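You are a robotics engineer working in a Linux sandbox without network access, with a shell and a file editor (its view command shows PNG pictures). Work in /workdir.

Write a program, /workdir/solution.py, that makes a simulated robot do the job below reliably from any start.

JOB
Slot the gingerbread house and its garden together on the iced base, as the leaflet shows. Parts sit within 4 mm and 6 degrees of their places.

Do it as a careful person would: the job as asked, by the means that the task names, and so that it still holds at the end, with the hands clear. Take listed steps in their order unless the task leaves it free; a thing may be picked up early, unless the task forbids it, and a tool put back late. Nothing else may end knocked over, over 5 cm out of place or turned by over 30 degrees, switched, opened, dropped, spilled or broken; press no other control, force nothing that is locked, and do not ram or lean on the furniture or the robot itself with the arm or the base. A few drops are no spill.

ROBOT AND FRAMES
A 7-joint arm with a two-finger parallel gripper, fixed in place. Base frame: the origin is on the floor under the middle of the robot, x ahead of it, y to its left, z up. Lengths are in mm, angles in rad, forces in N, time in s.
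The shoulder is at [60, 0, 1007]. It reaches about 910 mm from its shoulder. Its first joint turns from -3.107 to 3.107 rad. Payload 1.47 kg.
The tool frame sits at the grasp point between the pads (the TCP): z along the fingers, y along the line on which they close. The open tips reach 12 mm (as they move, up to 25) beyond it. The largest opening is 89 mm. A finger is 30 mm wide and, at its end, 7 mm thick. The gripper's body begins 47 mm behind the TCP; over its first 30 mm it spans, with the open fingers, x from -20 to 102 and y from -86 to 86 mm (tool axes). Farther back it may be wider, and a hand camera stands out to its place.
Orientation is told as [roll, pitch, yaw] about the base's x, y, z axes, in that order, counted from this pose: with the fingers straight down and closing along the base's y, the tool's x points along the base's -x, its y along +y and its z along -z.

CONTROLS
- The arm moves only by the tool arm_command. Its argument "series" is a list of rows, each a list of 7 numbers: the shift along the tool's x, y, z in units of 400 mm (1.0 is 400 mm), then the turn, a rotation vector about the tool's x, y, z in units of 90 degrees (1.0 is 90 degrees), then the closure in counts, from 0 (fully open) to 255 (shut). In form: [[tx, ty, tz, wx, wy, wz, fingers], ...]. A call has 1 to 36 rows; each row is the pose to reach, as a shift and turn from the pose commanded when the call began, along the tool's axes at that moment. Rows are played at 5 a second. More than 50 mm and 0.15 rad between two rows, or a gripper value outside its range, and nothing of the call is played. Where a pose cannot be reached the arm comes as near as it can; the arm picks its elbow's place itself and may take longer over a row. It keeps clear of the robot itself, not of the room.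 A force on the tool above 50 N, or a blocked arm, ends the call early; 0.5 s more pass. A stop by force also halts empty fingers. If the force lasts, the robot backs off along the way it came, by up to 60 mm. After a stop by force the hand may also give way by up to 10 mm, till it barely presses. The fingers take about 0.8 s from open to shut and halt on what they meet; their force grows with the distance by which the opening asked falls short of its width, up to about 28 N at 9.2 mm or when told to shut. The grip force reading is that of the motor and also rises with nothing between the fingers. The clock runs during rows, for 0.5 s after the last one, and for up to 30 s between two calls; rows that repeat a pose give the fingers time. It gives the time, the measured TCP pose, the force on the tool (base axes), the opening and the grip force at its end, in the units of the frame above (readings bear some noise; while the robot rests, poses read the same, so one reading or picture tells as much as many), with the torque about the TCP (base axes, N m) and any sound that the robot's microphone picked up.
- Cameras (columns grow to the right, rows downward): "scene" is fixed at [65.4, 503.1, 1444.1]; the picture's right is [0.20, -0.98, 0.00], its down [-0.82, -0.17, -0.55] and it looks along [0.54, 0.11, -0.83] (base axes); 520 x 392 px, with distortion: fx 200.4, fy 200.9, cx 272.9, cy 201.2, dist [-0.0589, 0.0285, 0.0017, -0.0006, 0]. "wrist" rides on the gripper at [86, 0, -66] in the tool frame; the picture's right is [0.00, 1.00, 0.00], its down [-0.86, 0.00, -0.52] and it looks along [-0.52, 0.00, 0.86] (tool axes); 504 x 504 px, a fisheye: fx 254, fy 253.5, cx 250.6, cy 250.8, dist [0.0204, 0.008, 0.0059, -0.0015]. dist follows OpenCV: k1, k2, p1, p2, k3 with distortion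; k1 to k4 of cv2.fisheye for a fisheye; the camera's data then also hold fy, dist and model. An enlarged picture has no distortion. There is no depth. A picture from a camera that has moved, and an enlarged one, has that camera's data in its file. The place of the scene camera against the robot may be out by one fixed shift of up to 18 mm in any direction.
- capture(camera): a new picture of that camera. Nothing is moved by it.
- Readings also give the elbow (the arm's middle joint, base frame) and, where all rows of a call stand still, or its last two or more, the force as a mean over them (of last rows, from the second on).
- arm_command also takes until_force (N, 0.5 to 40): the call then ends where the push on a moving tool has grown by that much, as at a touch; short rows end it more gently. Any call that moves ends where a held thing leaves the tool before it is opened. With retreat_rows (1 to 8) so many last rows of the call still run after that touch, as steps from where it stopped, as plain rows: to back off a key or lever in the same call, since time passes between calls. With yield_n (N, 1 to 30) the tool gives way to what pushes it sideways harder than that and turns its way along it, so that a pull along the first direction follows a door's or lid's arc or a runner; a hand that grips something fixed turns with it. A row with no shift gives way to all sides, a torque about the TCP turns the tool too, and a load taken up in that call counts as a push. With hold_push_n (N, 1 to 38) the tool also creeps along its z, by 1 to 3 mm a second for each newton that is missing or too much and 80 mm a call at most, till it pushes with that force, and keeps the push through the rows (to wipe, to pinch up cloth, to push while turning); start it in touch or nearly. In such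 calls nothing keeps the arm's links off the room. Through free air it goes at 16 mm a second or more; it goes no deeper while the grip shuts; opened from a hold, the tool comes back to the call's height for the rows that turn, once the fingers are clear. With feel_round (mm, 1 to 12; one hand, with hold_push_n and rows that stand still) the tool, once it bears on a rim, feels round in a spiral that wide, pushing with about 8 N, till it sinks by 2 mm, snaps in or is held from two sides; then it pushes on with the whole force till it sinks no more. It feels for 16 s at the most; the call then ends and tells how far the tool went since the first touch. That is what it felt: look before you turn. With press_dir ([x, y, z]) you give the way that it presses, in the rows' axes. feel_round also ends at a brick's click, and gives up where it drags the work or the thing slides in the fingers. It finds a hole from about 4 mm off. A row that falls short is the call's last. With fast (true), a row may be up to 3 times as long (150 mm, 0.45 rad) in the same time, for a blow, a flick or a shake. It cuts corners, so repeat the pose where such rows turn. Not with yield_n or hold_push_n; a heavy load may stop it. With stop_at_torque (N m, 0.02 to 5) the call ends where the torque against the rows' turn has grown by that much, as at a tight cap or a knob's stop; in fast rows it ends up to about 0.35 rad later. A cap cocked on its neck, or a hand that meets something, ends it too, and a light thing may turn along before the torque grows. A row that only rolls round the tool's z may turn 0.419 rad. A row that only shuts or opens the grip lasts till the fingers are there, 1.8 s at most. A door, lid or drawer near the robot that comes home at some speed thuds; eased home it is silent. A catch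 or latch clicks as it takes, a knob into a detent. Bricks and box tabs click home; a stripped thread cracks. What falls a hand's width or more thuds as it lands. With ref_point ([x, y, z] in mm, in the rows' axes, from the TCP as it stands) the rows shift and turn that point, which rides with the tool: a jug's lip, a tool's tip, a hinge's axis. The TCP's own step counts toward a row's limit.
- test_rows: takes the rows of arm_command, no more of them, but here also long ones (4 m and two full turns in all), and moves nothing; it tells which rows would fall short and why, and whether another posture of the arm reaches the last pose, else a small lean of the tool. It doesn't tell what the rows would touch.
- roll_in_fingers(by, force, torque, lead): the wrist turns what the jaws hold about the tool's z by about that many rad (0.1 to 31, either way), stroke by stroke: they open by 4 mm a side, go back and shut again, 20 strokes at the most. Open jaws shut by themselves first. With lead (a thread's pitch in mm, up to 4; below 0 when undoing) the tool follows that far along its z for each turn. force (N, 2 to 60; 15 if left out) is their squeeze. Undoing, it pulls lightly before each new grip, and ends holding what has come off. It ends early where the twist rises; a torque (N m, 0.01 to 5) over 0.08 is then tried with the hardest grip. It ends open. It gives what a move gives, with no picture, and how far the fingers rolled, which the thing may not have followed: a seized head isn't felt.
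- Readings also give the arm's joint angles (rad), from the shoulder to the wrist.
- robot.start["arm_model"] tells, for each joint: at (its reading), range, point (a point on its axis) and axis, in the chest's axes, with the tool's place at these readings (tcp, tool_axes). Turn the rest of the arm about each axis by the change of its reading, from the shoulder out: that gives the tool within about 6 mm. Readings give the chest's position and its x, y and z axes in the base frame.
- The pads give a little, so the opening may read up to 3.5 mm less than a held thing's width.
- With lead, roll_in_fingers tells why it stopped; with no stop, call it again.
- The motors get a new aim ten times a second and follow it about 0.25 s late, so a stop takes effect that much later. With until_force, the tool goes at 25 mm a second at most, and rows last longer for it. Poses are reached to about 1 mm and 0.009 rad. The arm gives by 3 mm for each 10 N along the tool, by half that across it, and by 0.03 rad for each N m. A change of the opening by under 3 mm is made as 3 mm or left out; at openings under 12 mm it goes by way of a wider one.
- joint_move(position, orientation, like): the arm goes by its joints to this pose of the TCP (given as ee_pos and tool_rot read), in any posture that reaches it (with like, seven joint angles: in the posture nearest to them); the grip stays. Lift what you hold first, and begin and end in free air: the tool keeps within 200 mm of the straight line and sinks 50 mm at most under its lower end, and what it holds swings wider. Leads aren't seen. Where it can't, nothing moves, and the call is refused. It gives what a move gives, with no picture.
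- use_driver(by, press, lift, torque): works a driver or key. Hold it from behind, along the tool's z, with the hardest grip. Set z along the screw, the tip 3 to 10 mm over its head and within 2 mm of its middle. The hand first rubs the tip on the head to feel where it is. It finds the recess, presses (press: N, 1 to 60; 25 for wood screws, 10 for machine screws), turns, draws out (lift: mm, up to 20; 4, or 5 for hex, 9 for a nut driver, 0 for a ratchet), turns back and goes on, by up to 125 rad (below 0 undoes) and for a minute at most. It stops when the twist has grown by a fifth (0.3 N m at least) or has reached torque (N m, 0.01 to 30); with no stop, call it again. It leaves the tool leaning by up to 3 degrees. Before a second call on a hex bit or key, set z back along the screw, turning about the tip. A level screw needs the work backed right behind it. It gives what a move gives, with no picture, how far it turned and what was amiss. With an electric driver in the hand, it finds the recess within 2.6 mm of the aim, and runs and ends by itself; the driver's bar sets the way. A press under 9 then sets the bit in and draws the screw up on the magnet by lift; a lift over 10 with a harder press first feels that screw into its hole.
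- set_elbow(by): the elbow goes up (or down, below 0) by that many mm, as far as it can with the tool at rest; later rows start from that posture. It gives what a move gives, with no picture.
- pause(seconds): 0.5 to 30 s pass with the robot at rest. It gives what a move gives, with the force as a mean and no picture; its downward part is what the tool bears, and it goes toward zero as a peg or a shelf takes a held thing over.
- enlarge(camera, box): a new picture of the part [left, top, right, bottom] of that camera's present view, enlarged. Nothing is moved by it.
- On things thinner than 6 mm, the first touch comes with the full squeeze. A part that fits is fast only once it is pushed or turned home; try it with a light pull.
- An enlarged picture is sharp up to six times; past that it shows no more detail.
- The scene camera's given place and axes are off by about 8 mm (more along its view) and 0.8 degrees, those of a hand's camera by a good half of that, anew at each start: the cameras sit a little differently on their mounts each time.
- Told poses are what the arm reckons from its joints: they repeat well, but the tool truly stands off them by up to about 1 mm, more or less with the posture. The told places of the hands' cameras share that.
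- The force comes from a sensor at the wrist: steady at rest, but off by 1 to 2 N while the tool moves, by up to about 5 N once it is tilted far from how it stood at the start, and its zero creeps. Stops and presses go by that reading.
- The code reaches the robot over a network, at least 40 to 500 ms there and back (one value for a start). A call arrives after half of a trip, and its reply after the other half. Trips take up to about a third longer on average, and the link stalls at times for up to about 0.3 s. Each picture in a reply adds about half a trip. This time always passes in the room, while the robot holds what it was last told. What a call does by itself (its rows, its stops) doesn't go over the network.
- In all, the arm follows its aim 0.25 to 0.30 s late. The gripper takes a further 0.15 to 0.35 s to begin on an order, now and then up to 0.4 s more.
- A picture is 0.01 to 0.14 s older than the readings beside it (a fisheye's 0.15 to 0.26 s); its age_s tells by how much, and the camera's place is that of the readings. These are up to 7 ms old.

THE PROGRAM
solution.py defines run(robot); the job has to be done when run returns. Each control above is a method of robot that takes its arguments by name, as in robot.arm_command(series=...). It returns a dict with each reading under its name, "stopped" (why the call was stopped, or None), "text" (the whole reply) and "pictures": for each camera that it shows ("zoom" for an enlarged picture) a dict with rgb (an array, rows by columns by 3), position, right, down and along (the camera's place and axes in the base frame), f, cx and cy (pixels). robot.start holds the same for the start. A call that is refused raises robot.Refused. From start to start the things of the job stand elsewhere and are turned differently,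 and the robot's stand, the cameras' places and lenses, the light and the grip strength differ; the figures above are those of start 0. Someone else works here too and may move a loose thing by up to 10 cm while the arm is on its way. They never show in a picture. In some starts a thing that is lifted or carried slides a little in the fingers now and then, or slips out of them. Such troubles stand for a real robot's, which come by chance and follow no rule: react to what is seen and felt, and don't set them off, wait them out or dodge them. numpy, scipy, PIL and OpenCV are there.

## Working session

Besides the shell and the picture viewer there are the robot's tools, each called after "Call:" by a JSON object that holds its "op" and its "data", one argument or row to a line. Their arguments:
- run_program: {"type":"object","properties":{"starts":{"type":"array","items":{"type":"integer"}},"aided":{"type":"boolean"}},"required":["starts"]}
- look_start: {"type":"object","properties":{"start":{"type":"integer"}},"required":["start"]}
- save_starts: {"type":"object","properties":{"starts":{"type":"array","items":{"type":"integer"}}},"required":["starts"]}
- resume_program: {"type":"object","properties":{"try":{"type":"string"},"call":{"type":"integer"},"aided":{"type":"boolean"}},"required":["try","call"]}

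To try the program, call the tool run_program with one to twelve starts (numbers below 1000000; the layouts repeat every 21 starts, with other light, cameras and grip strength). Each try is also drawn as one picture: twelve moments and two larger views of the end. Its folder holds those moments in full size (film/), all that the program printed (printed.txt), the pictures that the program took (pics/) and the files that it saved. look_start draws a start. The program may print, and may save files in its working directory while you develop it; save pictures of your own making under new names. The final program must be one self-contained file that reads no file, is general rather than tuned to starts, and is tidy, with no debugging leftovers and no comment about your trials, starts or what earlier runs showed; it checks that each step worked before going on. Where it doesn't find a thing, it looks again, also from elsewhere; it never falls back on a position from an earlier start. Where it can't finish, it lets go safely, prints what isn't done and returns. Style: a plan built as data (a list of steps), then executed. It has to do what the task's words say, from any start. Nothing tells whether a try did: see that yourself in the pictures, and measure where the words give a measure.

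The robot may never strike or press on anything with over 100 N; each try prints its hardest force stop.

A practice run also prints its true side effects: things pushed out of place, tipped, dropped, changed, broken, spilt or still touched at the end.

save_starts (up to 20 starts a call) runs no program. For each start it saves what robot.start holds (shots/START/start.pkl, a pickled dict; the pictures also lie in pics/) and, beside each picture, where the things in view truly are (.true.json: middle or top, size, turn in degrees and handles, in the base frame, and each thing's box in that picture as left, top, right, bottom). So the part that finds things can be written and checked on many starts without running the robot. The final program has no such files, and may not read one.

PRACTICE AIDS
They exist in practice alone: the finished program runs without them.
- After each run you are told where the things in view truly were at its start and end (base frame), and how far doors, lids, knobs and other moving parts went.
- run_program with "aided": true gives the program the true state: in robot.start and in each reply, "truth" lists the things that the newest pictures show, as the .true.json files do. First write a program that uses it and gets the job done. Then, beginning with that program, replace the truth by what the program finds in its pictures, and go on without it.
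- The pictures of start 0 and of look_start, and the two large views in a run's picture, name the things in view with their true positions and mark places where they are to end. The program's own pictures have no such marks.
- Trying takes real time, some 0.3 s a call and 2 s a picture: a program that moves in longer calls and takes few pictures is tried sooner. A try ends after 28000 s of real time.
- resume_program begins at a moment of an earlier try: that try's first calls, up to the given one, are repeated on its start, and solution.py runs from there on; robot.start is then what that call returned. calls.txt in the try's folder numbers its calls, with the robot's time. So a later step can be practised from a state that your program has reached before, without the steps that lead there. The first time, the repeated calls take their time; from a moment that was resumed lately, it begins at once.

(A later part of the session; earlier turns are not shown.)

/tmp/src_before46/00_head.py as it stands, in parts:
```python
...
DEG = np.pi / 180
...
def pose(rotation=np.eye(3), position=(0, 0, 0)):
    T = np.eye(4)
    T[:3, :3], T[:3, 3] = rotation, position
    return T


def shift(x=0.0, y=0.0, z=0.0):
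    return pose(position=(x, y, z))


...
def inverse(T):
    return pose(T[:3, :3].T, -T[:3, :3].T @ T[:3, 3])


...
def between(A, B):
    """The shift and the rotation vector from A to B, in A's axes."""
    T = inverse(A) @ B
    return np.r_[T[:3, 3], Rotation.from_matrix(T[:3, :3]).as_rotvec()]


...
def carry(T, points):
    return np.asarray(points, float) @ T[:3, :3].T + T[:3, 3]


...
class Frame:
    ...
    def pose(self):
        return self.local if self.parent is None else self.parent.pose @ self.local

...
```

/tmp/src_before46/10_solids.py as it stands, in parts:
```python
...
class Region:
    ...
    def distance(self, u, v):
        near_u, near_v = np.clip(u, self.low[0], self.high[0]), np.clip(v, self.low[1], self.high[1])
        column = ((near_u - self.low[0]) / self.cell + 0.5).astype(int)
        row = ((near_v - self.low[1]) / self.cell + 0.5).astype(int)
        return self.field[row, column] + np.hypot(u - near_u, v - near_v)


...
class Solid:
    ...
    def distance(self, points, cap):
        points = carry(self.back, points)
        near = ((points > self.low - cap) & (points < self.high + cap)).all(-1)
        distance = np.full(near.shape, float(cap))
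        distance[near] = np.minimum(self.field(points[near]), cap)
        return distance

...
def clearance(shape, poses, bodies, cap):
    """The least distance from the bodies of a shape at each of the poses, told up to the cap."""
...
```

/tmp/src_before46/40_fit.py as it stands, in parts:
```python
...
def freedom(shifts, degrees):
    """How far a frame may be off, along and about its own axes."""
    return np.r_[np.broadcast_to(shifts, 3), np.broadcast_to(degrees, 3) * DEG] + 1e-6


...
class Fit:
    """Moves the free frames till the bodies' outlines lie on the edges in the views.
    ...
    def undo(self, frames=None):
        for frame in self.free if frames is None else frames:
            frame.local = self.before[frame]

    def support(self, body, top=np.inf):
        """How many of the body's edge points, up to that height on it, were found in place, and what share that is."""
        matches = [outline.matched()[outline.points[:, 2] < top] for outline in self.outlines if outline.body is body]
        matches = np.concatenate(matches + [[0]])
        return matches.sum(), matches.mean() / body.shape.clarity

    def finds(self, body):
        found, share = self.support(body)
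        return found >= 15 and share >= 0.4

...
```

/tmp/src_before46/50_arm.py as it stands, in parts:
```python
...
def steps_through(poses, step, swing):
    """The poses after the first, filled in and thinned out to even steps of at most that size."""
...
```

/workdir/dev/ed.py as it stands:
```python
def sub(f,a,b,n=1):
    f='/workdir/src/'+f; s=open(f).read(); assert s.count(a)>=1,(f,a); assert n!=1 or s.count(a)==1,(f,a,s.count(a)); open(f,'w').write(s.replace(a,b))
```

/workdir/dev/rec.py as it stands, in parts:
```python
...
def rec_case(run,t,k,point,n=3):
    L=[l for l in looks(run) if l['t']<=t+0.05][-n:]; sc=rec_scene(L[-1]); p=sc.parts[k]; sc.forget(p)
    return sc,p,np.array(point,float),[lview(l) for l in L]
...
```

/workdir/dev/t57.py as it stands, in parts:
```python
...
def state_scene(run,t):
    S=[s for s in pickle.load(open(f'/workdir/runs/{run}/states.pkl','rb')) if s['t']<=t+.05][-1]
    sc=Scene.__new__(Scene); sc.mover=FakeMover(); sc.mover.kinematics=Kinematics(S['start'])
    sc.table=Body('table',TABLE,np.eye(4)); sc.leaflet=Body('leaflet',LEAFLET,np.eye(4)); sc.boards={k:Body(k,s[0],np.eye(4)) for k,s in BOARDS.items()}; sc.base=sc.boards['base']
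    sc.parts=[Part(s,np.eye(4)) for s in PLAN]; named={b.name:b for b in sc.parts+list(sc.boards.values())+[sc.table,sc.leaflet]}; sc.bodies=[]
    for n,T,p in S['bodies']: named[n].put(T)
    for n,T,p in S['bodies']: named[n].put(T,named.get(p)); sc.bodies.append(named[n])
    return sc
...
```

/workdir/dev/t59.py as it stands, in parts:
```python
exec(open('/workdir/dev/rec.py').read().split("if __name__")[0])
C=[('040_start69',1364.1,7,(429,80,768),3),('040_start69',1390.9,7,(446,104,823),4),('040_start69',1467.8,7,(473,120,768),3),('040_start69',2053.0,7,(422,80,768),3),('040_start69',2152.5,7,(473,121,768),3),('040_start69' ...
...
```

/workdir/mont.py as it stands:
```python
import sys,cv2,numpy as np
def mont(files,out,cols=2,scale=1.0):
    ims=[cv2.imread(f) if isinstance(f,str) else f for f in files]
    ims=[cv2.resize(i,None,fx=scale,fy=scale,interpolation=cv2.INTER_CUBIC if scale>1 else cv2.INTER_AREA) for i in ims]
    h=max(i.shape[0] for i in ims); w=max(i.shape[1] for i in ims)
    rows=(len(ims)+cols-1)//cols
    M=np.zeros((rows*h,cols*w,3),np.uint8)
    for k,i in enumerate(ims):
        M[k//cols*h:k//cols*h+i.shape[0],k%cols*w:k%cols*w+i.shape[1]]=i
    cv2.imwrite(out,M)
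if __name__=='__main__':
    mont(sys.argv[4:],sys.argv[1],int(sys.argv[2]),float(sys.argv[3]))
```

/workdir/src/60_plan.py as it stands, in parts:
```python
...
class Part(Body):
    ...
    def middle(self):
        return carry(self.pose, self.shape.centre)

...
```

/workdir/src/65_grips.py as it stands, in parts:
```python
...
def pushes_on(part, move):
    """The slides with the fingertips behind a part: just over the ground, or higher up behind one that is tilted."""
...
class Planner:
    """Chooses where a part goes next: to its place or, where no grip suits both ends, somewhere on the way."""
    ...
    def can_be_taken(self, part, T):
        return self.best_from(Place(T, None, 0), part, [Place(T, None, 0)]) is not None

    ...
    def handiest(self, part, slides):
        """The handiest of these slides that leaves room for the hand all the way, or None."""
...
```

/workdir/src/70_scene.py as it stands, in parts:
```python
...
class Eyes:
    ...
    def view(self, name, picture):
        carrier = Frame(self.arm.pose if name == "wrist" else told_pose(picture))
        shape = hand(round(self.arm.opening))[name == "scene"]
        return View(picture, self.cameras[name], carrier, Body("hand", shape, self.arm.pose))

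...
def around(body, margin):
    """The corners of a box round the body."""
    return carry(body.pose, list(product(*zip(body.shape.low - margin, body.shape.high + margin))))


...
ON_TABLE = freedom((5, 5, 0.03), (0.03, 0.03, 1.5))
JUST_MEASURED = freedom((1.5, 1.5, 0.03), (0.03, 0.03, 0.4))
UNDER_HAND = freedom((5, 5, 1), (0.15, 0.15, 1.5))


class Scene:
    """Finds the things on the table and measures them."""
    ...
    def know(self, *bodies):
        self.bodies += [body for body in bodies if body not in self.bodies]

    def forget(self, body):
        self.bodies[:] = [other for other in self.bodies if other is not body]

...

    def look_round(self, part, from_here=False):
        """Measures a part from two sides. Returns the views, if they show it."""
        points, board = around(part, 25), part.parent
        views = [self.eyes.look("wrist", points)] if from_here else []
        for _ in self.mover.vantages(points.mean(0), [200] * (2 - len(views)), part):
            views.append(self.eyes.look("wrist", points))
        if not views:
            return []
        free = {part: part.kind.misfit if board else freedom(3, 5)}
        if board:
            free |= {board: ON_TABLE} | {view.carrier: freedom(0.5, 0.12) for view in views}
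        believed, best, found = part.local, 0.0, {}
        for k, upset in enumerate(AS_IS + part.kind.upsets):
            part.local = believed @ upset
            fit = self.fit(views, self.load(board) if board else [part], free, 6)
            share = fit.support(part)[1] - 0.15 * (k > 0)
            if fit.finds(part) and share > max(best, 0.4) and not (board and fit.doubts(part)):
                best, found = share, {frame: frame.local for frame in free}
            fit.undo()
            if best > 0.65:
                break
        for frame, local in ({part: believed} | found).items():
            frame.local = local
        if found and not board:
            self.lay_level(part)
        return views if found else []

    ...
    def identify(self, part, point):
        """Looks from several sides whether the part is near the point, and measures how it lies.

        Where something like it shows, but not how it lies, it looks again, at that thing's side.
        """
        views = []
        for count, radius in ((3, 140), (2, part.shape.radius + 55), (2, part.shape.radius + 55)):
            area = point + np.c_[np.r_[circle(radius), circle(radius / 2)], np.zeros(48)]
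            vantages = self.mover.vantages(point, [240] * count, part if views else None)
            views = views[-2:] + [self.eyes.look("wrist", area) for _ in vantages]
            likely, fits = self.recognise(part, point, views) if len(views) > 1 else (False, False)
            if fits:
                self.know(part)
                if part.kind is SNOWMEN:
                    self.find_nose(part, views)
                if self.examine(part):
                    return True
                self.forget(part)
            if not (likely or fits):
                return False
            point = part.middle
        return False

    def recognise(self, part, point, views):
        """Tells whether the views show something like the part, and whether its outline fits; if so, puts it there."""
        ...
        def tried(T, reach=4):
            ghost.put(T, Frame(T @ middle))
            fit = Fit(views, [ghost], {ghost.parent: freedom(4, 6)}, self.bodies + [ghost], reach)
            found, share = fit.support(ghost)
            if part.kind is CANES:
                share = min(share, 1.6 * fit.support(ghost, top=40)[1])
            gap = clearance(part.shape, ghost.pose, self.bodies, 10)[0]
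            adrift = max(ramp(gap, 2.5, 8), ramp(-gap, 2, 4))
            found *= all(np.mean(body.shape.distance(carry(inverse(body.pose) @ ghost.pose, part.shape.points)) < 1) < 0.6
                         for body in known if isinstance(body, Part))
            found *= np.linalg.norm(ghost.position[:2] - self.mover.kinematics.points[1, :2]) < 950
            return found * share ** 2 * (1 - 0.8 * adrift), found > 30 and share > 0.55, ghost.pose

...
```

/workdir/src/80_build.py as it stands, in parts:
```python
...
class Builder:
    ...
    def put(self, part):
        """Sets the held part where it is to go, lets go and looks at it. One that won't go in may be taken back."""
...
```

```bash
cd /workdir; awk '$1>=2330 && $1<=2349' runs/046_start103/dev.log | grep -E "fit[0-9]" | awk '{print $2,$4,$5}' | tr '\n' ';' | cut -c1-2500; sed -n 1,146p src/40_fit.py
```

```text
fit251 right_dark_tree_half 228/0.42;fit252 right_dark_tree_half 75/0.16;fit253 right_dark_tree_half 33/0.09;fit254 right_dark_tree_half 33/0.08;fit255 right_dark_tree_half 285/0.49;fit256 right_dark_tree_half 241/0.46;fit257 right_dark_tree_half 226/0.42;fit258 right_dark_tree_half 305/0.51;fit259 right_dark_tree_half 293/0.50;fit260 right_dark_tree_half 67/0.11;fit261 right_dark_tree_half 306/0.51;fit262 right_dark_tree_half 305/0.51;fit263 right_dark_tree_half 72/0.14;fit264 right_dark_tree_half 70/0.13;fit265 right_dark_tree_half 304/0.52;fit266 right_dark_tree_half 90/0.17;fit267 right_dark_tree_half 40/0.10;fit268 right_dark_tree_half 27/0.08;fit269 right_dark_tree_half 305/0.52;fit270 right_dark_tree_half 302/0.51;fit271 right_dark_tree_half 308/0.52;fit272 right_dark_tree_half 305/0.51;fit273 right_dark_tree_half 305/0.51;fit274 right_dark_tree_half 137/0.23;fit275 right_dark_tree_half 280/0.38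;fit276 right_dark_tree_half 91/0.13;fit277 right_dark_tree_half 46/0.08;fit278 right_dark_tree_half 40/0.08;fit279 right_dark_tree_half 284/0.39;fit280 right_dark_tree_half 361/0.46;fit281 right_dark_tree_half 316/0.40;fit282 right_dark_tree_half 369/0.46;fit283 right_dark_tree_half 356/0.45;fit284 right_dark_tree_half 317/0.40;fit285 right_dark_tree_half 361/0.46;fit286 right_dark_tree_half 362/0.46;fit287 right_dark_tree_half 80/0.11;fit288 right_dark_tree_half 81/0.11;fit289 right_dark_tree_half 358/0.45;fit290 right_dark_tree_half 363/0.46;fit291 right_dark_tree_half 59/0.11;fit292 right_dark_tree_half 43/0.08;fit293 right_dark_tree_half 361/0.46;fit294 right_dark_tree_half 360/0.46;fit295 right_dark_tree_half 361/0.46;fit296 right_dark_tree_half 361/0.45;fit297 right_dark_tree_half 356/0.45;fit298 right_dark_tree_half 356/0.46;
# ---------------------------------------------------------------------------------------------
# Measuring poses by fitting outlines to pictures
# ---------------------------------------------------------------------------------------------

def freedom(shifts, degrees):
    """How far a frame may be off, along and about its own axes."""
    return np.r_[np.broadcast_to(shifts, 3), np.broadcast_to(degrees, 3) * DEG] + 1e-6


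class Outline:
    """The part of a body's outline that a view should show, and where the picture has it.

    A bright ground eats into an outline and a dark one adds to it: it has grown by that many mm.
    """

    def __init__(self, view, body, scenery, growth):
        self.view, self.body, self.growth = view, body, growth
        T, edges, eye = body.pose, body.shape.edges, view.pose[:3, 3]
        rays = unit(edges.points - carry(inverse(T), eye))
        left, right = (edges.left * rays).sum(1), (edges.right * rays).sum(1)
        across = np.cross(edges.tangents, rays)
        keep = (left * right < 0) & (np.linalg.norm(across, axis=1) > 0.25) & (edges.colours != PLAIN)
        keep &= view.shows(view.project(carry(T, edges.points)), 6)
        outward = unit(across * np.sign((across * (edges.left + edges.right)).sum(1))[:, None])[keep]
        points, colours = edges.points[keep], edges.colours[keep]
        distance = np.linalg.norm(carry(T, points) - eye, axis=1)
        depth, behind = view.trace(carry(T, points + 0.8 * outward), scenery)
        clear = (depth > distance - 1) & ((behind != colours) | (colours == WHITE))
        depth, behind = view.trace(carry(T, points - 1.5 * outward), [b for b in scenery if b is not body])
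        clear &= (depth > distance - 1) & ((behind != colours) | (colours == WHITE))
        self.points, self.outward, self.colours = body.as_seen(points[clear]), outward[clear], colours[clear]
        self.tangents = edges.tangents[keep][clear]
        self.places = self.normals = self.scales = self.weights = None

    def search(self, reach):
        """Looks for each edge point in the picture, up to reach mm to either side."""
        view, T, points = self.view, self.body.pose, self.points + self.growth * self.outward
        places = view.project(carry(T, points))
        along = unit(view.project(carry(T, points + 0.1 * self.tangents)) - places)
        normals = along[:, ::-1] * (1, -1)
        scales = ((view.project(carry(T, points + 0.1 * self.outward)) - places) * normals).sum(1) / 0.1
        normals, scales = normals * np.sign(scales)[:, None], np.abs(scales)
        span = np.clip(reach * scales, 1.5, 70)
        offsets = np.arange(-np.ceil(span.max()) - 6, np.ceil(span.max()) + 6.1, 0.5)
        line = places[:, None] + offsets[:, None] * normals[:, None]
        profile = sum(view.sample(line + k * along[:, None]) for k in (-1, 0, 1)) / 3
        slope = np.linalg.norm(gaussian_filter1d(profile, 1.6, axis=1, order=1), axis=2)
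        like = np.zeros(slope.shape)
        for colour in np.unique(self.colours):
            like[self.colours == colour] = likeness(colour, profile[self.colours == colour])
        brightness = profile.min(2)
        inner = np.where((offsets < 0) & (offsets > -span[:, None] - 6), brightness, 0).max(1, keepdims=True)
        like *= np.where(self.colours[:, None] == WHITE, ramp(brightness / (inner + 0.01), 0.65, 0.85), 1)
        like = uniform_filter1d(like, 4, axis=1)
        peak = (slope >= np.roll(slope, 1, 1)) & (slope > np.roll(slope, -1, 1))
        border = np.maximum(np.roll(like, 5, 1) * (1 - np.roll(like, -6, 1)), self.body.shape.gloss)
        score = peak * ramp(slope, 0.008, 0.05) * border
        score *= (np.abs(offsets) <= span[:, None]) * view.shows(line, 3)
        best = np.argmax(score * (1 - 0.6 * (offsets / span[:, None]) ** 2), 1).clip(1, len(offsets) - 2)
        rows = np.arange(len(best))
        before, at, after = (slope[rows, best + k] for k in (-1, 0, 1))
        found = offsets[best] + 0.25 * np.clip((before - after) / (before - 2 * at + after - 1e-9), -1, 1)
        self.places, self.normals, self.scales = places + found[:, None] * normals, normals, scales + 1e-6
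        self.weights = ramp(score[rows, best], 0.08, 0.5)

    def misses(self):
        """By how many pixels each edge point misses, and how that changes as the point shifts."""
        points = carry(self.body.pose, self.points + self.growth * self.outward)
        places = self.view.project(points + np.r_[np.zeros((1, 3)), 0.01 * np.eye(3)][:, None])
        offsets = ((places - self.places) * self.normals).sum(2)
        return points, offsets[0], (offsets[1:] - offsets[0]).T / 0.01

    def matched(self):
        return self.weights * (np.abs(self.misses()[1]) < 0.6 + 0.45 * self.scales)


class Fit:
    """Moves the free frames till the bodies' outlines lie on the edges in the views.

    An edge has no say in a shift that hardly moves it, such as a shift along a plate seen edge on.
    """

    FAINT, GROWTH = 0.12, 0.15

    def __init__(self, views, bodies, free, scenery, reach, priors=None):
        self.free, self.before = free, {frame: frame.local for frame in free}
        self.priors = self.before | (priors or {})
        self.outlines = []
        reaches = [reach * 0.55 ** k for k in range(8) if reach * 0.55 ** k > 0.8] + [0.7, 0.7]
        for k, reach in enumerate(reaches):
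            if k % 2 == 0:
                growths = {(outline.view, outline.body): outline.growth for outline in self.outlines}
                outlines = [Outline(*pair, scenery, growths.get(pair, 0)) for pair in product(views, bodies)]
                self.outlines = [outline for outline in outlines if len(outline.points) > 3]
            for outline in self.outlines:
                outline.search(reach)
            for tolerance in (0.6, 0.3, 0.2, 0.15):
                self.improve(reach * tolerance)

    def improve(self, tolerance):
        frames, growths = list(self.free), [outline.growth for outline in self.outlines]
        stiffness = np.concatenate([self.free[frame] for frame in frames] + [[self.GROWTH] * len(growths)]) ** -2
        information = np.diag(stiffness)
        pull = stiffness * np.concatenate([between(self.priors[frame], frame.local) for frame in frames] + [growths])
        for outline, which in zip(self.outlines, np.eye(len(growths))):
            points, misses, slopes = outline.misses()
            rates = np.zeros((len(points), len(frames), 6))
            for k, frame in enumerate(frames):
                view = outline.view
                sign = outline.body.rides_on(frame) - (view.carrier.rides_on(frame) or frame is view.camera)
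                if sign:
                    T = view.pose if frame is view.camera else frame.pose
                    own = slopes @ T[:3, :3]
                    own *= np.abs(unit(own)) > self.FAINT
                    rates[:, k] = sign * np.c_[own, np.cross(carry(inverse(T), points), own)]
            rates = np.c_[rates.reshape(len(points), -1), np.outer(outline.scales, which)]
            weights = outline.weights / (1 + (misses / (0.3 + tolerance * outline.scales)) ** 2) ** 2
            weights = weights / (0.7 + 0.2 * outline.scales) ** 2
            information += rates.T @ (weights[:, None] * rates)
            pull += rates.T @ (weights * misses)
        steps, grown = np.split(np.linalg.solve(information, -pull), [6 * len(frames)])
        for frame, step in zip(frames, steps.reshape(-1, 6)):
            frame.local = frame.local @ twist(step)
        for outline, step in zip(self.outlines, grown):
            outline.growth = np.clip(outline.growth + step, -0.7, 0.4)

    def undo(self, frames=None):
        for frame in self.free if frames is None else frames:
            frame.local = self.before[frame]

    def support(self, body, top=np.inf):
        """How many of the body's edge points, up to that height on it, were found in place, and what share that is."""
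        matches = [outline.matched()[outline.points[:, 2] < top] for outline in self.outlines if outline.body is body]
        matches = np.concatenate(matches + [[0]])
        return matches.sum(), matches.mean() / body.shape.clarity

    def finds(self, body):
        found, share = self.support(body)
        return found >= 15 and share >= 0.4

    def doubts(self, body):
        """Tells whether a view that should show much of the body doesn't."""
        return any(outline.matched().mean() < 0.3 * body.shape.clarity
                   for outline in self.outlines if outline.body is body and len(outline.points) >= 40)
```

```bash
cd /workdir; python3 -c "
import cv2,numpy as np
a=cv2.imread('runs/046_start103/fit271.jpg'); b=cv2.imread('runs/046_start103/fit282.jpg')
w=max(a.shape[1],b.shape[1]); cv2.imwrite('v/a.png',np.vstack([np.pad(i,((0,0),(0,w-i.shape[1]),(0,0))) for i in (a,b)]))"; grep -n "^def tree\|TREE" -A0 src/20_shapes.py; sed -n 1,106p src/20_shapes.py
```

```text
80:TREE = [(15, 0), (15, 12), (27, 12), (16.7, 31), (22.7, 31), (12.3, 49), (17.4, 49)]
--
85:DARK_TREE = plate(DARK_GREEN, TREE + [(6.7, 66), (5, 66), (3.6, 63), (3.6, 33)])
86:LIGHT_TREE = plate(LIGHT_GREEN, [(3.6, 34.6), (3.6, 3), (5, 0)] + TREE + [(0, 76)])
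# ---------------------------------------------------------------------------------------------
# The kit, and the hand
# ---------------------------------------------------------------------------------------------

BROWN, CHOCOLATE, DARK_GREEN, LIGHT_GREEN, RED, WHITE, MINT, ORANGE, PINK, INK, PLAIN = range(11)
BLACK = CHOCOLATE

THICK = 6.0
TAB = 13.0
PLAY = 1.2
BOARD = 20.0
DEPTH = 9.0
STOCK_DEPTH = 11.0
SLOPE = 40 * DEG
UPRIGHT = turn(X, np.pi / 2)
SIDEWAYS = pose(np.c_[Y, Z, X])


def plate(colour, half):
    """A flat part that stands on the origin, along x."""
    return Shape(prism(colour, mirrored(half), -THICK / 2, THICK / 2, frame=UPRIGHT))


def slot(length, x, y):
    return rectangle(length + 1.6, THICK + PLAY, x, y)


def slot_across(length, x, y):
    return rectangle(THICK + PLAY, length + 1.6, x, y)


def iced_base():
    holes = [slot(30, 0, -12), circle(12.25, -112, 70), slot(120, 0, 0), slot(120, 0, 80)]
    for side in (-1, 1):
        holes += [slot_across(112, 45 * side, 40), slot(70, 78 * side, -94), circle(4.5, 34 * side, -58),
                  slot(30, 102 * side, -35), slot_across(30, 102 * side, -35)]
    return Shape(prism(WHITE, rectangle(268, 218, corner=15), -DEPTH, 0, holes, spacing=2, rims_only=True),
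                 prism(PLAIN, rectangle(280, 230), -BOARD - 1, -DEPTH, spacing=5),
                 *(prism(BROWN, circle(8, 0, -32 - 21 * k), -0.5, 0.3) for k in range(4)))


def parts_rack():
    holes = [slot(30, 0, -235)] + [slot(length, side * x, y) for side in (-1, 1) for length, x, y in (
        (120, 66, 0), (112, 66, -60), (30, 34, -120), (30, 100, -120), (70, 66, -180))]
    outline = rectangle(272, 300, 0, -115, 12)
    return Shape(prism(WHITE, outline, -STOCK_DEPTH, 0, holes, spacing=3, rims_only=True),
                 prism(PLAIN, outline, -BOARD, -STOCK_DEPTH, spacing=8))


def chocolate_door():
    def arch(radius, foot):
        return np.r_[[(radius, foot)], circle(radius, 0, 34, 9, 0, np.pi), [(-radius, foot)]]

    outline, icing = np.r_[[(13.8, 0)], arch(15, 1.2), [(-13.8, 0)]], np.r_[arch(11.8, 11), arch(10.2, 11)[::-1]]
    return Shape(prism(CHOCOLATE, outline, -THICK / 2, THICK / 2, frame=UPRIGHT),
                 *(prism(WHITE, icing, y, y + 0.5, frame=UPRIGHT) for y in (-3.1, 2.6)), gloss=0.3, clarity=0.8)


def candy_cane():
    shaft = [(3.7, z) for z in np.linspace(0, 52, 14)]
    solids = [lathe(PLAIN, shaft[::13], sides=16)]
    solids += [lathe(RED, shaft[k:k + 2], sides=16, spacing=1.1) for k in range(1, 13, 2)]
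    crook = np.r_[circle(9, 9, 52, 8, np.pi, 0), [(18, 48)]]
    for colour, start, end in zip([RED, WHITE] * 4, crook, crook[1:]):
        frame = shift(start[0], 0, start[1]) @ turn(Y, np.arctan2(*(end - start)))
        solids.append(lathe(colour, [(4, 0), (4, np.linalg.norm(end - start))], frame, 16, 1.1))
    return Shape(*solids, clarity=0.55)


def sugar_snowman():
    return Shape(
        lathe(WHITE, [(11.5, 0), (11.5, 10), (14, 12.5), (15, 16.5), (14.2, 21.5), (12, 26), (9.5, 29)]),
        lathe(RED, [(10.2, 29), (10.8, 30.5), (10.2, 32)]),
        lathe(WHITE, [(9, 32), (10.6, 35), (11, 38), (10.4, 41.5), (8.5, 45)]),
        lathe(CHOCOLATE, [(11.7, 45), (11.7, 47)]),
        lathe(CHOCOLATE, [(7, 47), (7, 57)]),
        lathe(ORANGE, [(1.3, 10), (1.3, 15)], shift(z=38) @ UPRIGHT, 12, 0.7), gloss=0.7)


TREE = [(15, 0), (15, 12), (27, 12), (16.7, 31), (22.7, 31), (12.3, 49), (17.4, 49)]
WALL = plate(BROWN, [(56, 0), (56, 62), (45, 62), (43.6, 59), (43.6, 31), (36.4, 31), (36.4, 59), (35, 62)])
GABLE = plate(BROWN, [(40, 0), (41.4, 3), (41.4, 32), (48.6, 32), (48.6, 3), (50, 0), (60, 0), (60, 58), (40.2, 74.6),
                      (45.3, 80.6), (46, 83.9), (38.3, 90.3), (35, 89.2), (30.2, 83), (0, 108.3)])
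FENCE = plate(BROWN, [(33.8, 0), (35, 1.2), (35, 29.6), (28, 36.4), (21, 29.5), (14, 36.4), (7, 29.5), (0, 36.4)])
DARK_TREE = plate(DARK_GREEN, TREE + [(6.7, 66), (5, 66), (3.6, 63), (3.6, 33)])
LIGHT_TREE = plate(LIGHT_GREEN, [(3.6, 34.6), (3.6, 3), (5, 0)] + TREE + [(0, 76)])
ROOF = Shape(prism(BROWN, rectangle(90, 124), 0, THICK, [rectangle(16, 8.4, 0, y) for y in (-40, 40)]),
             lathe(RED, [(9, 6), (9, 16), (7.5, 20.5), (4.5, 23), (0.5, 24)]))
CHIMNEY = Shape(prism(BROWN, mirrored([(0, 11.5), (14.8, 0), (14.8, 38)]), -13, 13, frame=UPRIGHT),
                prism(WHITE, rectangle(31.4, 27.2, corner=1.5), 38, 40))
DOOR = chocolate_door()
CANE = candy_cane()
SNOWMAN = sugar_snowman()
BASE = iced_base()
RACK = parts_rack()
TRAY = Shape(prism(MINT, rectangle(271, 300, 0, -68, 12), -BOARD, 0, [circle(4.5, x, -113) for x in (-95.7, -35.7)],
                   spacing=3, rims_only=True))
LEANING = turn(X, 60 * DEG)
LEAFLET = Shape(prism(PLAIN, rectangle(430, 305, 0, 150), -4, 4, frame=LEANING, spacing=4),
                prism(PLAIN, rectangle(430, 150, 0, 75), 0, 3, spacing=8))
TABLE = Shape(prism(PLAIN, rectangle(3000, 3000), -40, 0, spacing=3000))


def fingertip(opening):
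    return np.interp(opening, [22, 47, 70, 89], [25, 23.5, 19, 12])
```

View /workdir/v/a.png

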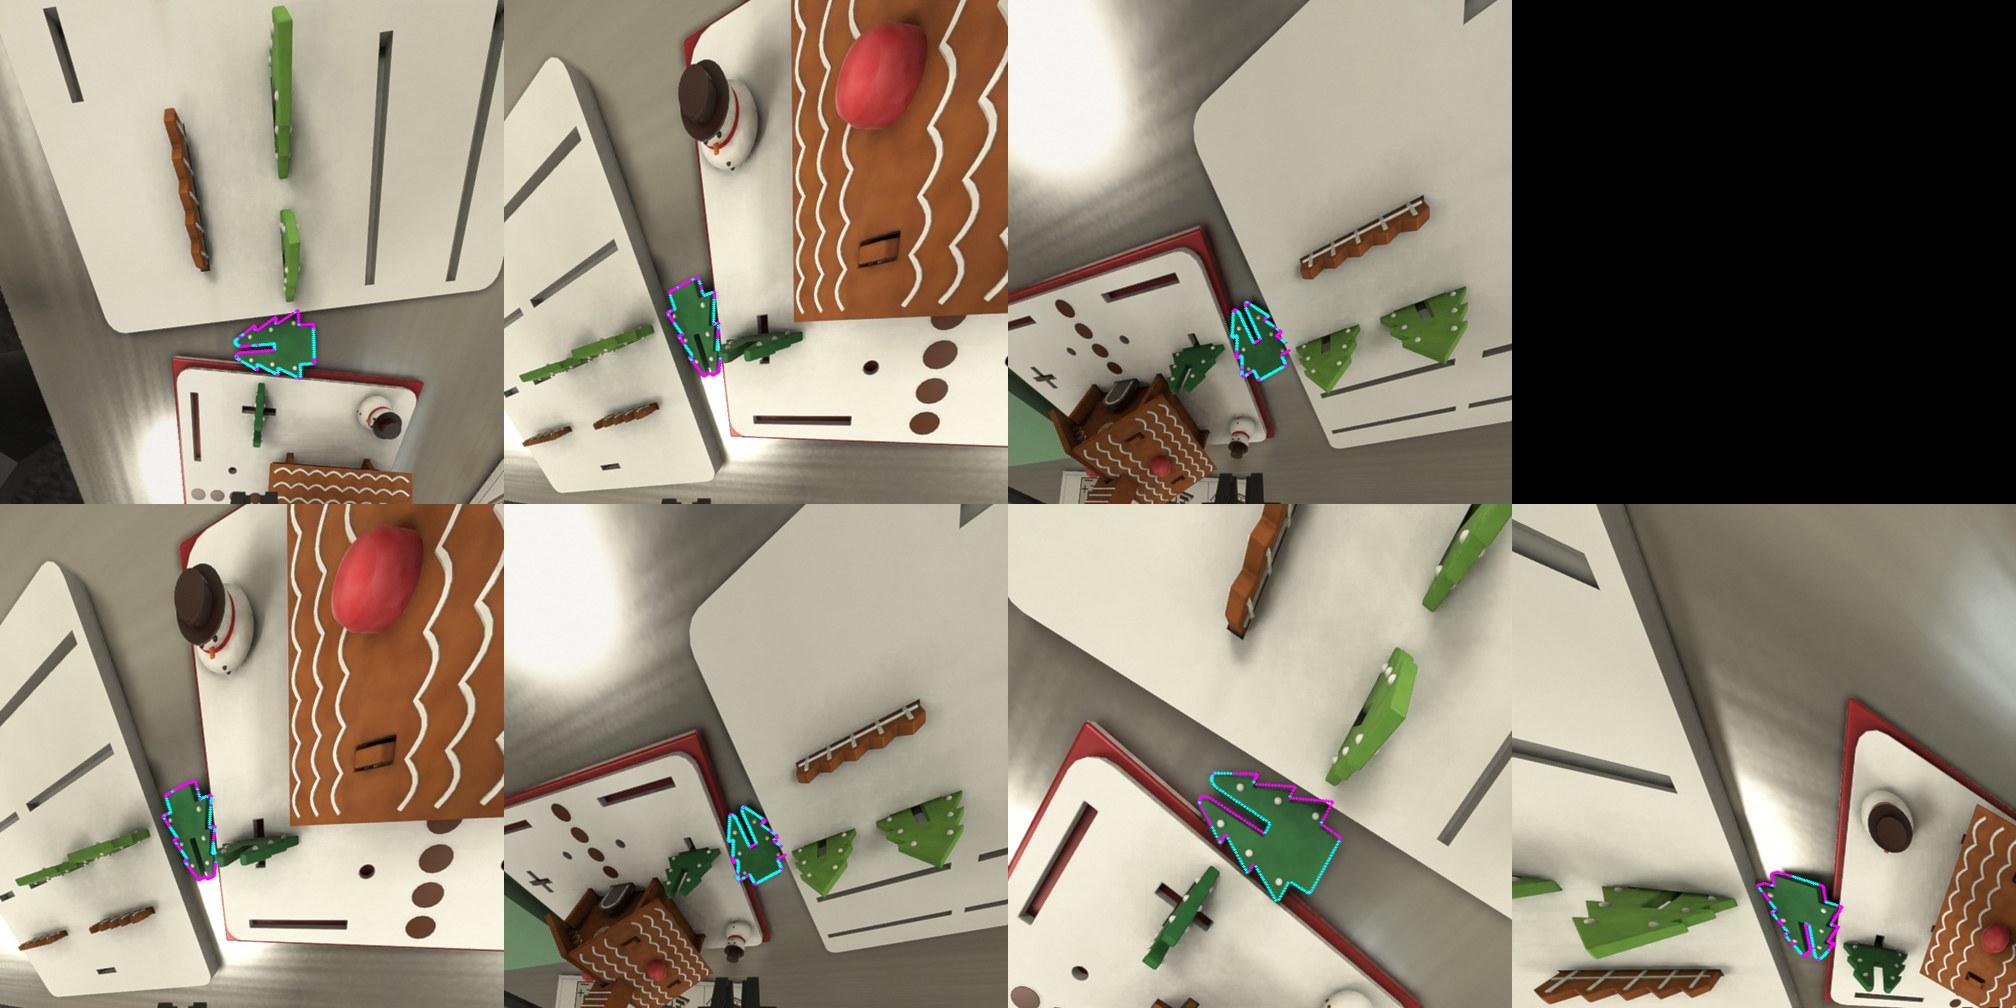

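```bash
cd /workdir; cat dev/rec.py | head -60; cat dev/S.py
```

```text
exec(open('/workdir/dev/lay.py').read())
def rec_scene(l):
    B=lbodies(l); sc=Scene.__new__(Scene); sc.table=B['table']; sc.boards={k:B[k] for k in ('base','rack','tray')}; sc.base=B['base']
    sc.mover=FakeMover(); sc.mover.kinematics=Kinematics(pickle.load(open('/workdir/runs/040_start69/states.pkl','rb'))[0]['start'])
    sc.parts=[Part(s,B[s.label].pose if s.label in B else np.eye(4)) for s in PLAN]
    sc.bodies=[b for b in B.values() if b.name not in [s.label for s in PLAN]]+[p for p in sc.parts if p.name in B]
    return sc
def rec_case(run,t,k,point,n=3):
    L=[l for l in looks(run) if l['t']<=t+0.05][-n:]; sc=rec_scene(L[-1]); p=sc.parts[k]; sc.forget(p)
    return sc,p,np.array(point,float),[lview(l) for l in L]
def sheet_img(views,p,extra=()):
    ims=[]
    for v in views:
        im=np.ascontiguousarray(v.picture['rgb'][...,::-1]).copy(); c=v.project(p.middle[None])[0]
        for T,col in [(p.pose,(255,255,0))]+[(T,(255,0,255)) for T in extra]:
            for u in v.project(carry(T,p.shape.points[::2])): cv2.circle(im,tuple(np.clip(u,-999,999).astype(int).tolist()),0,col,-1)
        x,y=np.clip(c-100,0,np.array(im.shape[1::-1])-200).astype(int); ims.append(cv2.resize(im[y:y+200,x:x+200],(260,260)))
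    return np.hstack(ims+[ims[0]*0]*(4-len(ims)))
CASES=[('038_start23',1477.9,13,(560,272,788),4),('038_start23',1506.7,13,(554,346,763),4),('038_start23',1582.0,13,(546,352,768),3),('038_start23',1602.5,13,(552,345,768),4),
 ('038_start26',1485.3,13,(405,-97,768),3),('038_start26',1506.0,13,(394,-88,788),4),('038_start26',1594.8,13,(397,-85,768),3),('038_start25',1576.5,15,(495,290,768),3),
 ('035_start0',1078.5,13,(550,194,768),3),('036_start4',2603.5,13,(474,-154,768),3),('036_start6',5819.2,13,(434,-63,768),3)]
if __name__=='__main__':
    out=[]
    for i in map(int,sys.argv[1:]):
        sc,p,point,views=rec_case(*CASES[i]); t0=time.time(); r=sc.recognise(p,point,views); print(i,r,p.middle.round(),p.pose[:3,2],'%.0fs'%(time.time()-t0)); out.append(sheet_img(views,p))
    cv2.imwrite('v/a.png',np.vstack(out[:4]))
"""offline helpers on top of the sources"""
import glob,sys,os,json,pickle,time
for _f in sorted(glob.glob('/workdir/src/[0-9]*.py')): exec(compile(open(_f).read(),_f,'exec'),globals())
sys.path.insert(0,'/workdir')
from mont import mont
np.set_printoptions(precision=2,suppress=True,linewidth=200)
def loadpic(f):
    d=json.load(open(f[:-4]+'.json'))
    for k in ('position','right','down','along','dist'):
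        if k in d: d[k]=np.array(d[k],float)
    d['rgb']=cv2.imread(f)[...,::-1].copy(); d['file']=f; return d
def loadrun(r,kind=''):
    return [loadpic(f) for f in sorted(glob.glob(f'/workdir/runs/{r}/pics/*{kind}.png'),key=lambda f:int(os.path.basename(f).split('_')[0]))]
MOUNT0=pose(Rotation.from_matrix(np.array([[0,1,0],[-0.8557,0,-0.5175],[-0.5175,0,0.8557]]).T).as_matrix(),[86.15,0.1,-66.4])
def wview(pic,cam,w=89):
    tool=Frame(told_pose(pic)@inverse(MOUNT0)); return View(pic,cam,tool,Body('hand',hand(int(round(w)))[0],np.eye(4),tool))
def draw(view,outlines,s=1.0):
    im=cv2.resize(np.ascontiguousarray(view.picture['rgb'][...,::-1]),None,fx=s,fy=s,interpolation=cv2.INTER_CUBIC)
    for o in outlines:
        if o.view is not view: continue
        u=view.project(carry(o.body.pose,o.points)); m=o.matched() if o.places is not None else np.zeros(len(u))
        for k,(p,g) in enumerate(zip(u,m)):
            cv2.circle(im,tuple(np.round(((p+.5)*s-.5)*4).astype(int).tolist()),4,(255,255,0) if g>.3 else (255,0,255),-1,cv2.LINE_AA,2)
    return im
def ortho(view,T,x0,x1,y0,y1,s):
    xs=np.arange(x0,x1,1/s)+.5/s; ys=np.arange(y1,y0,-1/s)-.5/s
    A,B=np.meshgrid(xs,ys); u=view.project(carry(T,np.stack([A,B,0*A],-1))).astype(np.float32)
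    return cv2.remap(np.ascontiguousarray(view.picture['rgb'][...,::-1]),u[...,0],u[...,1],cv2.INTER_CUBIC)
def grid(im,x0,x1,y0,y1,s,step=10,lab=20):
    ov=im.copy()
    for x in range(int(np.ceil(x0/step))*step,int(x1)+1,step):
        u=int(round((x-x0)*s-.5)); cv2.line(ov,(u,0),(u,im.shape[0]),(255,255,0),1)
    for y in range(int(np.ceil(y0/step))*step,int(y1)+1,step):
        v=int(round((y1-y)*s-.5)); cv2.line(ov,(0,v),(im.shape[1],v),(255,255,0),1)
    im=cv2.addWeighted(ov,0.3,im,0.7,0)
    for x in range(int(np.ceil(x0/lab))*lab,int(x1)+1,lab): cv2.putText(im,str(x),(int((x-x0)*s)+1,12),0,0.4,(0,255,255),1)
    for y in range(int(np.ceil(y0/lab))*lab,int(y1)+1,lab): cv2.putText(im,str(y),(1,int((y1-y)*s)-2),0,0.4,(0,255,255),1)
    return im
def looks(run):
    """the views that Eyes.look took, with the bodies as then believed"""
    L=pickle.load(open(f'/workdir/runs/{run}/looks.pkl','rb'))
    files=sorted(glob.glob(f'/workdir/runs/{run}/pics/*.png'),key=lambda f:int(os.path.basename(f).split('_')[0]))
    files=[f for f in files if not os.path.basename(f).startswith('000_')]
    files=files[len(files)-len(L):]
    for l,f in zip(L,files): l['file']=f
    return L
def lview(l):
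    c=Camera(l['camlocal']); c.gains=l['gains']
    return View(loadpic(l['file']),c,Frame(l['carrier']),Body('hand',hand(l['w'])[l['cam']=='scene'],l['hand']))
def lbodies(l):
    sh={s.label:s.kind.shape for s in PLAN}|dict(table=TABLE,base=BASE,rack=RACK,tray=TRAY,leaflet=LEAFLET)
    B={n:Body(n,sh[n],T) for n,T,p in l['bodies']}
    for n,T,p in l['bodies']:
        if p in B: B[n].put(T,B[p])
    return B
```

```bash
cd /workdir; cat > /tmp/a.py <<'E'
exec(open('/workdir/dev/rec.py').read().split("if __name__")[0])
def align(sc,views,point):
    board=min(sc.boards.values(),key=lambda b:b.shape.distance(carry(inverse(b.pose),[point]),500)[0])
    before=[v.carrier.local for v in views]
    fit=sc.fit(views,[board],{board:ON_TABLE}|{v.carrier:freedom(0.5,0.12) for v in views},4)
    print('   ',board.name,'%d %.2f'%fit.support(board),[dg(between(a,v.carrier.local)).round(1).tolist() for a,v in zip(before,views)], between(fit.before[board],board.local).round(1)[:3])
    fit.undo([board])
def dg(s): return np.r_[s[:3],s[3:]/DEG]
T0=shift(266,504,752)
for t,n in ((2330.7,3),(2348.7,4),(2370.2,4),(2412.8,3)):
    sc,p,point,views=rec_case('046_start103',t,10,(266,504,760),n)
    if t==2330.7: sc.recognise(p,point,views); T0=p.pose
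    for al in (0,1,2):
        if al==1: align(sc,views,point)
        p.put(T0); sc.know(p)
        fit=Fit(views,[p],{p:freedom(4,6)}|({v.carrier:freedom(0.5,0.12) for v in views} if al==2 else {}),sc.bodies,4); print(t,al,'%d %.2f'%fit.support(p),p.middle.round(1),p.pose[2,:3]); sc.forget(p)
E
python3 /tmp/a.py
```

```text
2330.7 0 293 0.50 [266.9 504.5 754.4] [-0.31 -0.95 -0.05]Traceback (most recent call last):
  File "/tmp/a.py", line 14, in <module>
    if al==1: align(sc,views,point)
              ~~~~~^^^^^^^^^^^^^^^^
  File "/tmp/a.py", line 5, in align
    fit=sc.fit(views,[board],{board:ON_TABLE}|{v.carrier:freedom(0.5,0.12) for v in views},4)
  File "/workdir/src/70_scene.py", line 219, in fit
    fixed = self.eyes.cameras["scene"]
            ^^^^^^^^^
AttributeError: 'Scene' object has no attribute 'eyes'
```

```bash
cd /workdir; sed -i 's/^T0=shift/import types; Scene.eyes=types.SimpleNamespace(cameras={"scene":None})\nT0=shift/' /tmp/a.py; python3 /tmp/a.py
```

```text
2330.7 0 293 0.50 [266.9 504.5 754.4] [-0.31 -0.95 -0.05]
    base 1418 0.85 [[0.4, 0.0, 0.1, -0.0, 0.1, 0.0], [0.4, 0.3, 0.2, -0.1, 0.0, 0.1], [0.5, -0.3, 0.3, -0.1, 0.2, -0.1]] [ 0.1 -0.5  0. ]
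2330.7 1 346 0.60 [266.2 504.5 753.6] [-0.41 -0.91 -0.04]
2330.7 2 349 0.60 [266.3 504.4 753.4] [-0.42 -0.9  -0.05]
2348.7 0 329 0.42 [266.8 505.1 755.1] [-0.33 -0.95 -0.02]
    base 1635 0.91 [[0.5, 0.1, 0.3, -0.0, 0.1, 0.1], [0.4, 0.0, 0.3, -0.1, 0.2, -0.1], [0.9, 0.2, 0.3, -0.0, 0.2, 0.0], [-0.2, 0.8, 0.4, -0.2, -0.0, -0.0]] [-0.3 -0.2  0. ]
2348.7 1 483 0.62 [266.3 504.9 753.7] [-0.4  -0.92 -0.05]
2348.7 2 468 0.60 [266.2 505.  753.2] [-0.4  -0.92 -0.05]
2370.2 0 359 0.44 [266.8 504.9 755.6] [-0.24 -0.97 -0.04]
    base 966 0.90 [[0.9, 0.2, 0.3, -0.0, 0.2, 0.1], [-0.2, 0.9, 0.4, -0.2, -0.0, 0.0], [0.7, 0.4, 0.4, -0.0, 0.1, -0.0], [0.6, -0.2, 0.3, -0.1, 0.2, 0.0]] [-0.2 -0.2  0. ]
2370.2 1 531 0.63 [266.5 504.9 754. ] [-0.37 -0.93 -0.05]
2370.2 2 532 0.64 [266.6 504.8 753.1] [-0.38 -0.93 -0.04]
2412.8 0 298 0.49 [265.9 504.9 756.7] [-0.38 -0.92 -0.01]
    base 1754 0.81 [[0.5, 0.3, 0.3, -0.0, 0.0, 0.1], [0.2, 0.2, 0.0, 0.0, 0.0, -0.1], [0.7, 0.4, 0.4, -0.1, 0.2, 0.0]] [-0.7 -0.5  0. ]
2412.8 1 315 0.52 [266.  504.8 753.8] [-0.37 -0.93 -0.05]
2412.8 2 311 0.52 [266.2 504.8 753.2] [-0.37 -0.93 -0.04]
```

```bash
cd /workdir; cat > /tmp/e.py <<'E'
import sys; sys.path.insert(0,'/workdir/dev')
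from ed import sub
sub('70_scene.py','''UNDER_HAND = freedom((5, 5, 1), (0.15, 0.15, 1.5))
''','''UNDER_HAND = freedom((5, 5, 1), (0.15, 0.15, 1.5))
ARM_ERROR = freedom(0.5, 0.12)
''')
sub('70_scene.py','''            free |= {board: ON_TABLE} | {view.carrier: freedom(0.5, 0.12) for view in views}
''','''            free |= {board: ON_TABLE} | {view.carrier: ARM_ERROR for view in views}
        else:
            self.align(views, part.middle)
''')
sub('70_scene.py','''    def look_round(self, part, from_here=False):
''','''    def align(self, views, point):
        """Brings views into agreement by the board that is nearest to the point, if they show it."""
        board = min(self.boards.values(), key=lambda board: board.shape.distance(carry(inverse(board.pose), [point]), 500)[0])
        fit = self.fit(views, [board], {board: ON_TABLE} | {view.carrier: ARM_ERROR for view in views}, 4)
        fit.undo([board] if fit.finds(board) else None)

    def look_round(self, part, from_here=False):
''')
sub('70_scene.py','''        points, board = around(part, 25), part.parent
''','''        points, board = around(part, 25 if part.parent else 35), part.parent
''')
sub('70_scene.py','''            likely, fits = self.recognise(part, point, views) if len(views) > 1 else (False, False)
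''','''            if len(views) < 2:
                return False
            self.align(views, point)
            likely, fits = self.recognise(part, point, views)
''')
sub('70_scene.py','''found > 30 and share > 0.55, ghost.pose''','''found > 30 and share > (0.45 if found > 250 else 0.55), ghost.pose''')
E
python3 /tmp/e.py; ./build.sh; cat > /tmp/a.py <<'E'
exec(open('/workdir/dev/T.py').read())
sc=state_scene('046_start103',2266.6); p=sc.parts[10]; pl=Planner(sc)
import types; Scene.eyes=types.SimpleNamespace(cameras={"scene":None})
s2,p2,point,views=rec_case('046_start103',2348.7,10,(266,504,760),4) if 'rec_case' in globals() else (None,)*4
print(p.middle,p.pose[:3,2])
floor=carry(p.pose,p.shape.points)[:,2].min()
things=[b for b in sc.bodies if b is not p and around(b,0)[:,2].max()>floor+3]
room=min(clearance(p.shape,p.pose,things,1)[0],1)-0.8; print('floor',floor,'room',room)
for a in range(0,360,11):
  for d in (24,65,100):
    move=d*np.array([np.cos(a*DEG),np.sin(a*DEG),0]); way=np.array(steps_through([p.pose,shift(*move)@p.pose],8,.1))
    c=clearance(p.shape,way,things,1).min()
    if c>room:
        t0=time.time(); S=pushes_on(p,move); h=pl.handiest(p,S); print(a,d,'%.1f'%c,len(S),h and ((p.pose@h.grip)[:3,3].round()),pl.can_be_taken(p,way[-1]),'%.1fs'%(time.time()-t0))
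E
python3 /tmp/a.py
```

```text
[273.99 503.88 759.9 ] [-0.53 -0.83  0.16]
floor 743.0708752442576 room -0.3024443951419751
44 24 0.6 115 None False 3.1s
44 65 0.6 115 None True 1.5s
44 100 0.6 115 None True 1.9s
55 24 1.0 112 None False 1.4s
55 65 1.0 112 None False 1.7s
55 100 1.0 112 None False 2.3s
66 24 0.9 114 None False 1.5s
220 24 0.6 106 [321. 524. 790.] False 1.0s
```

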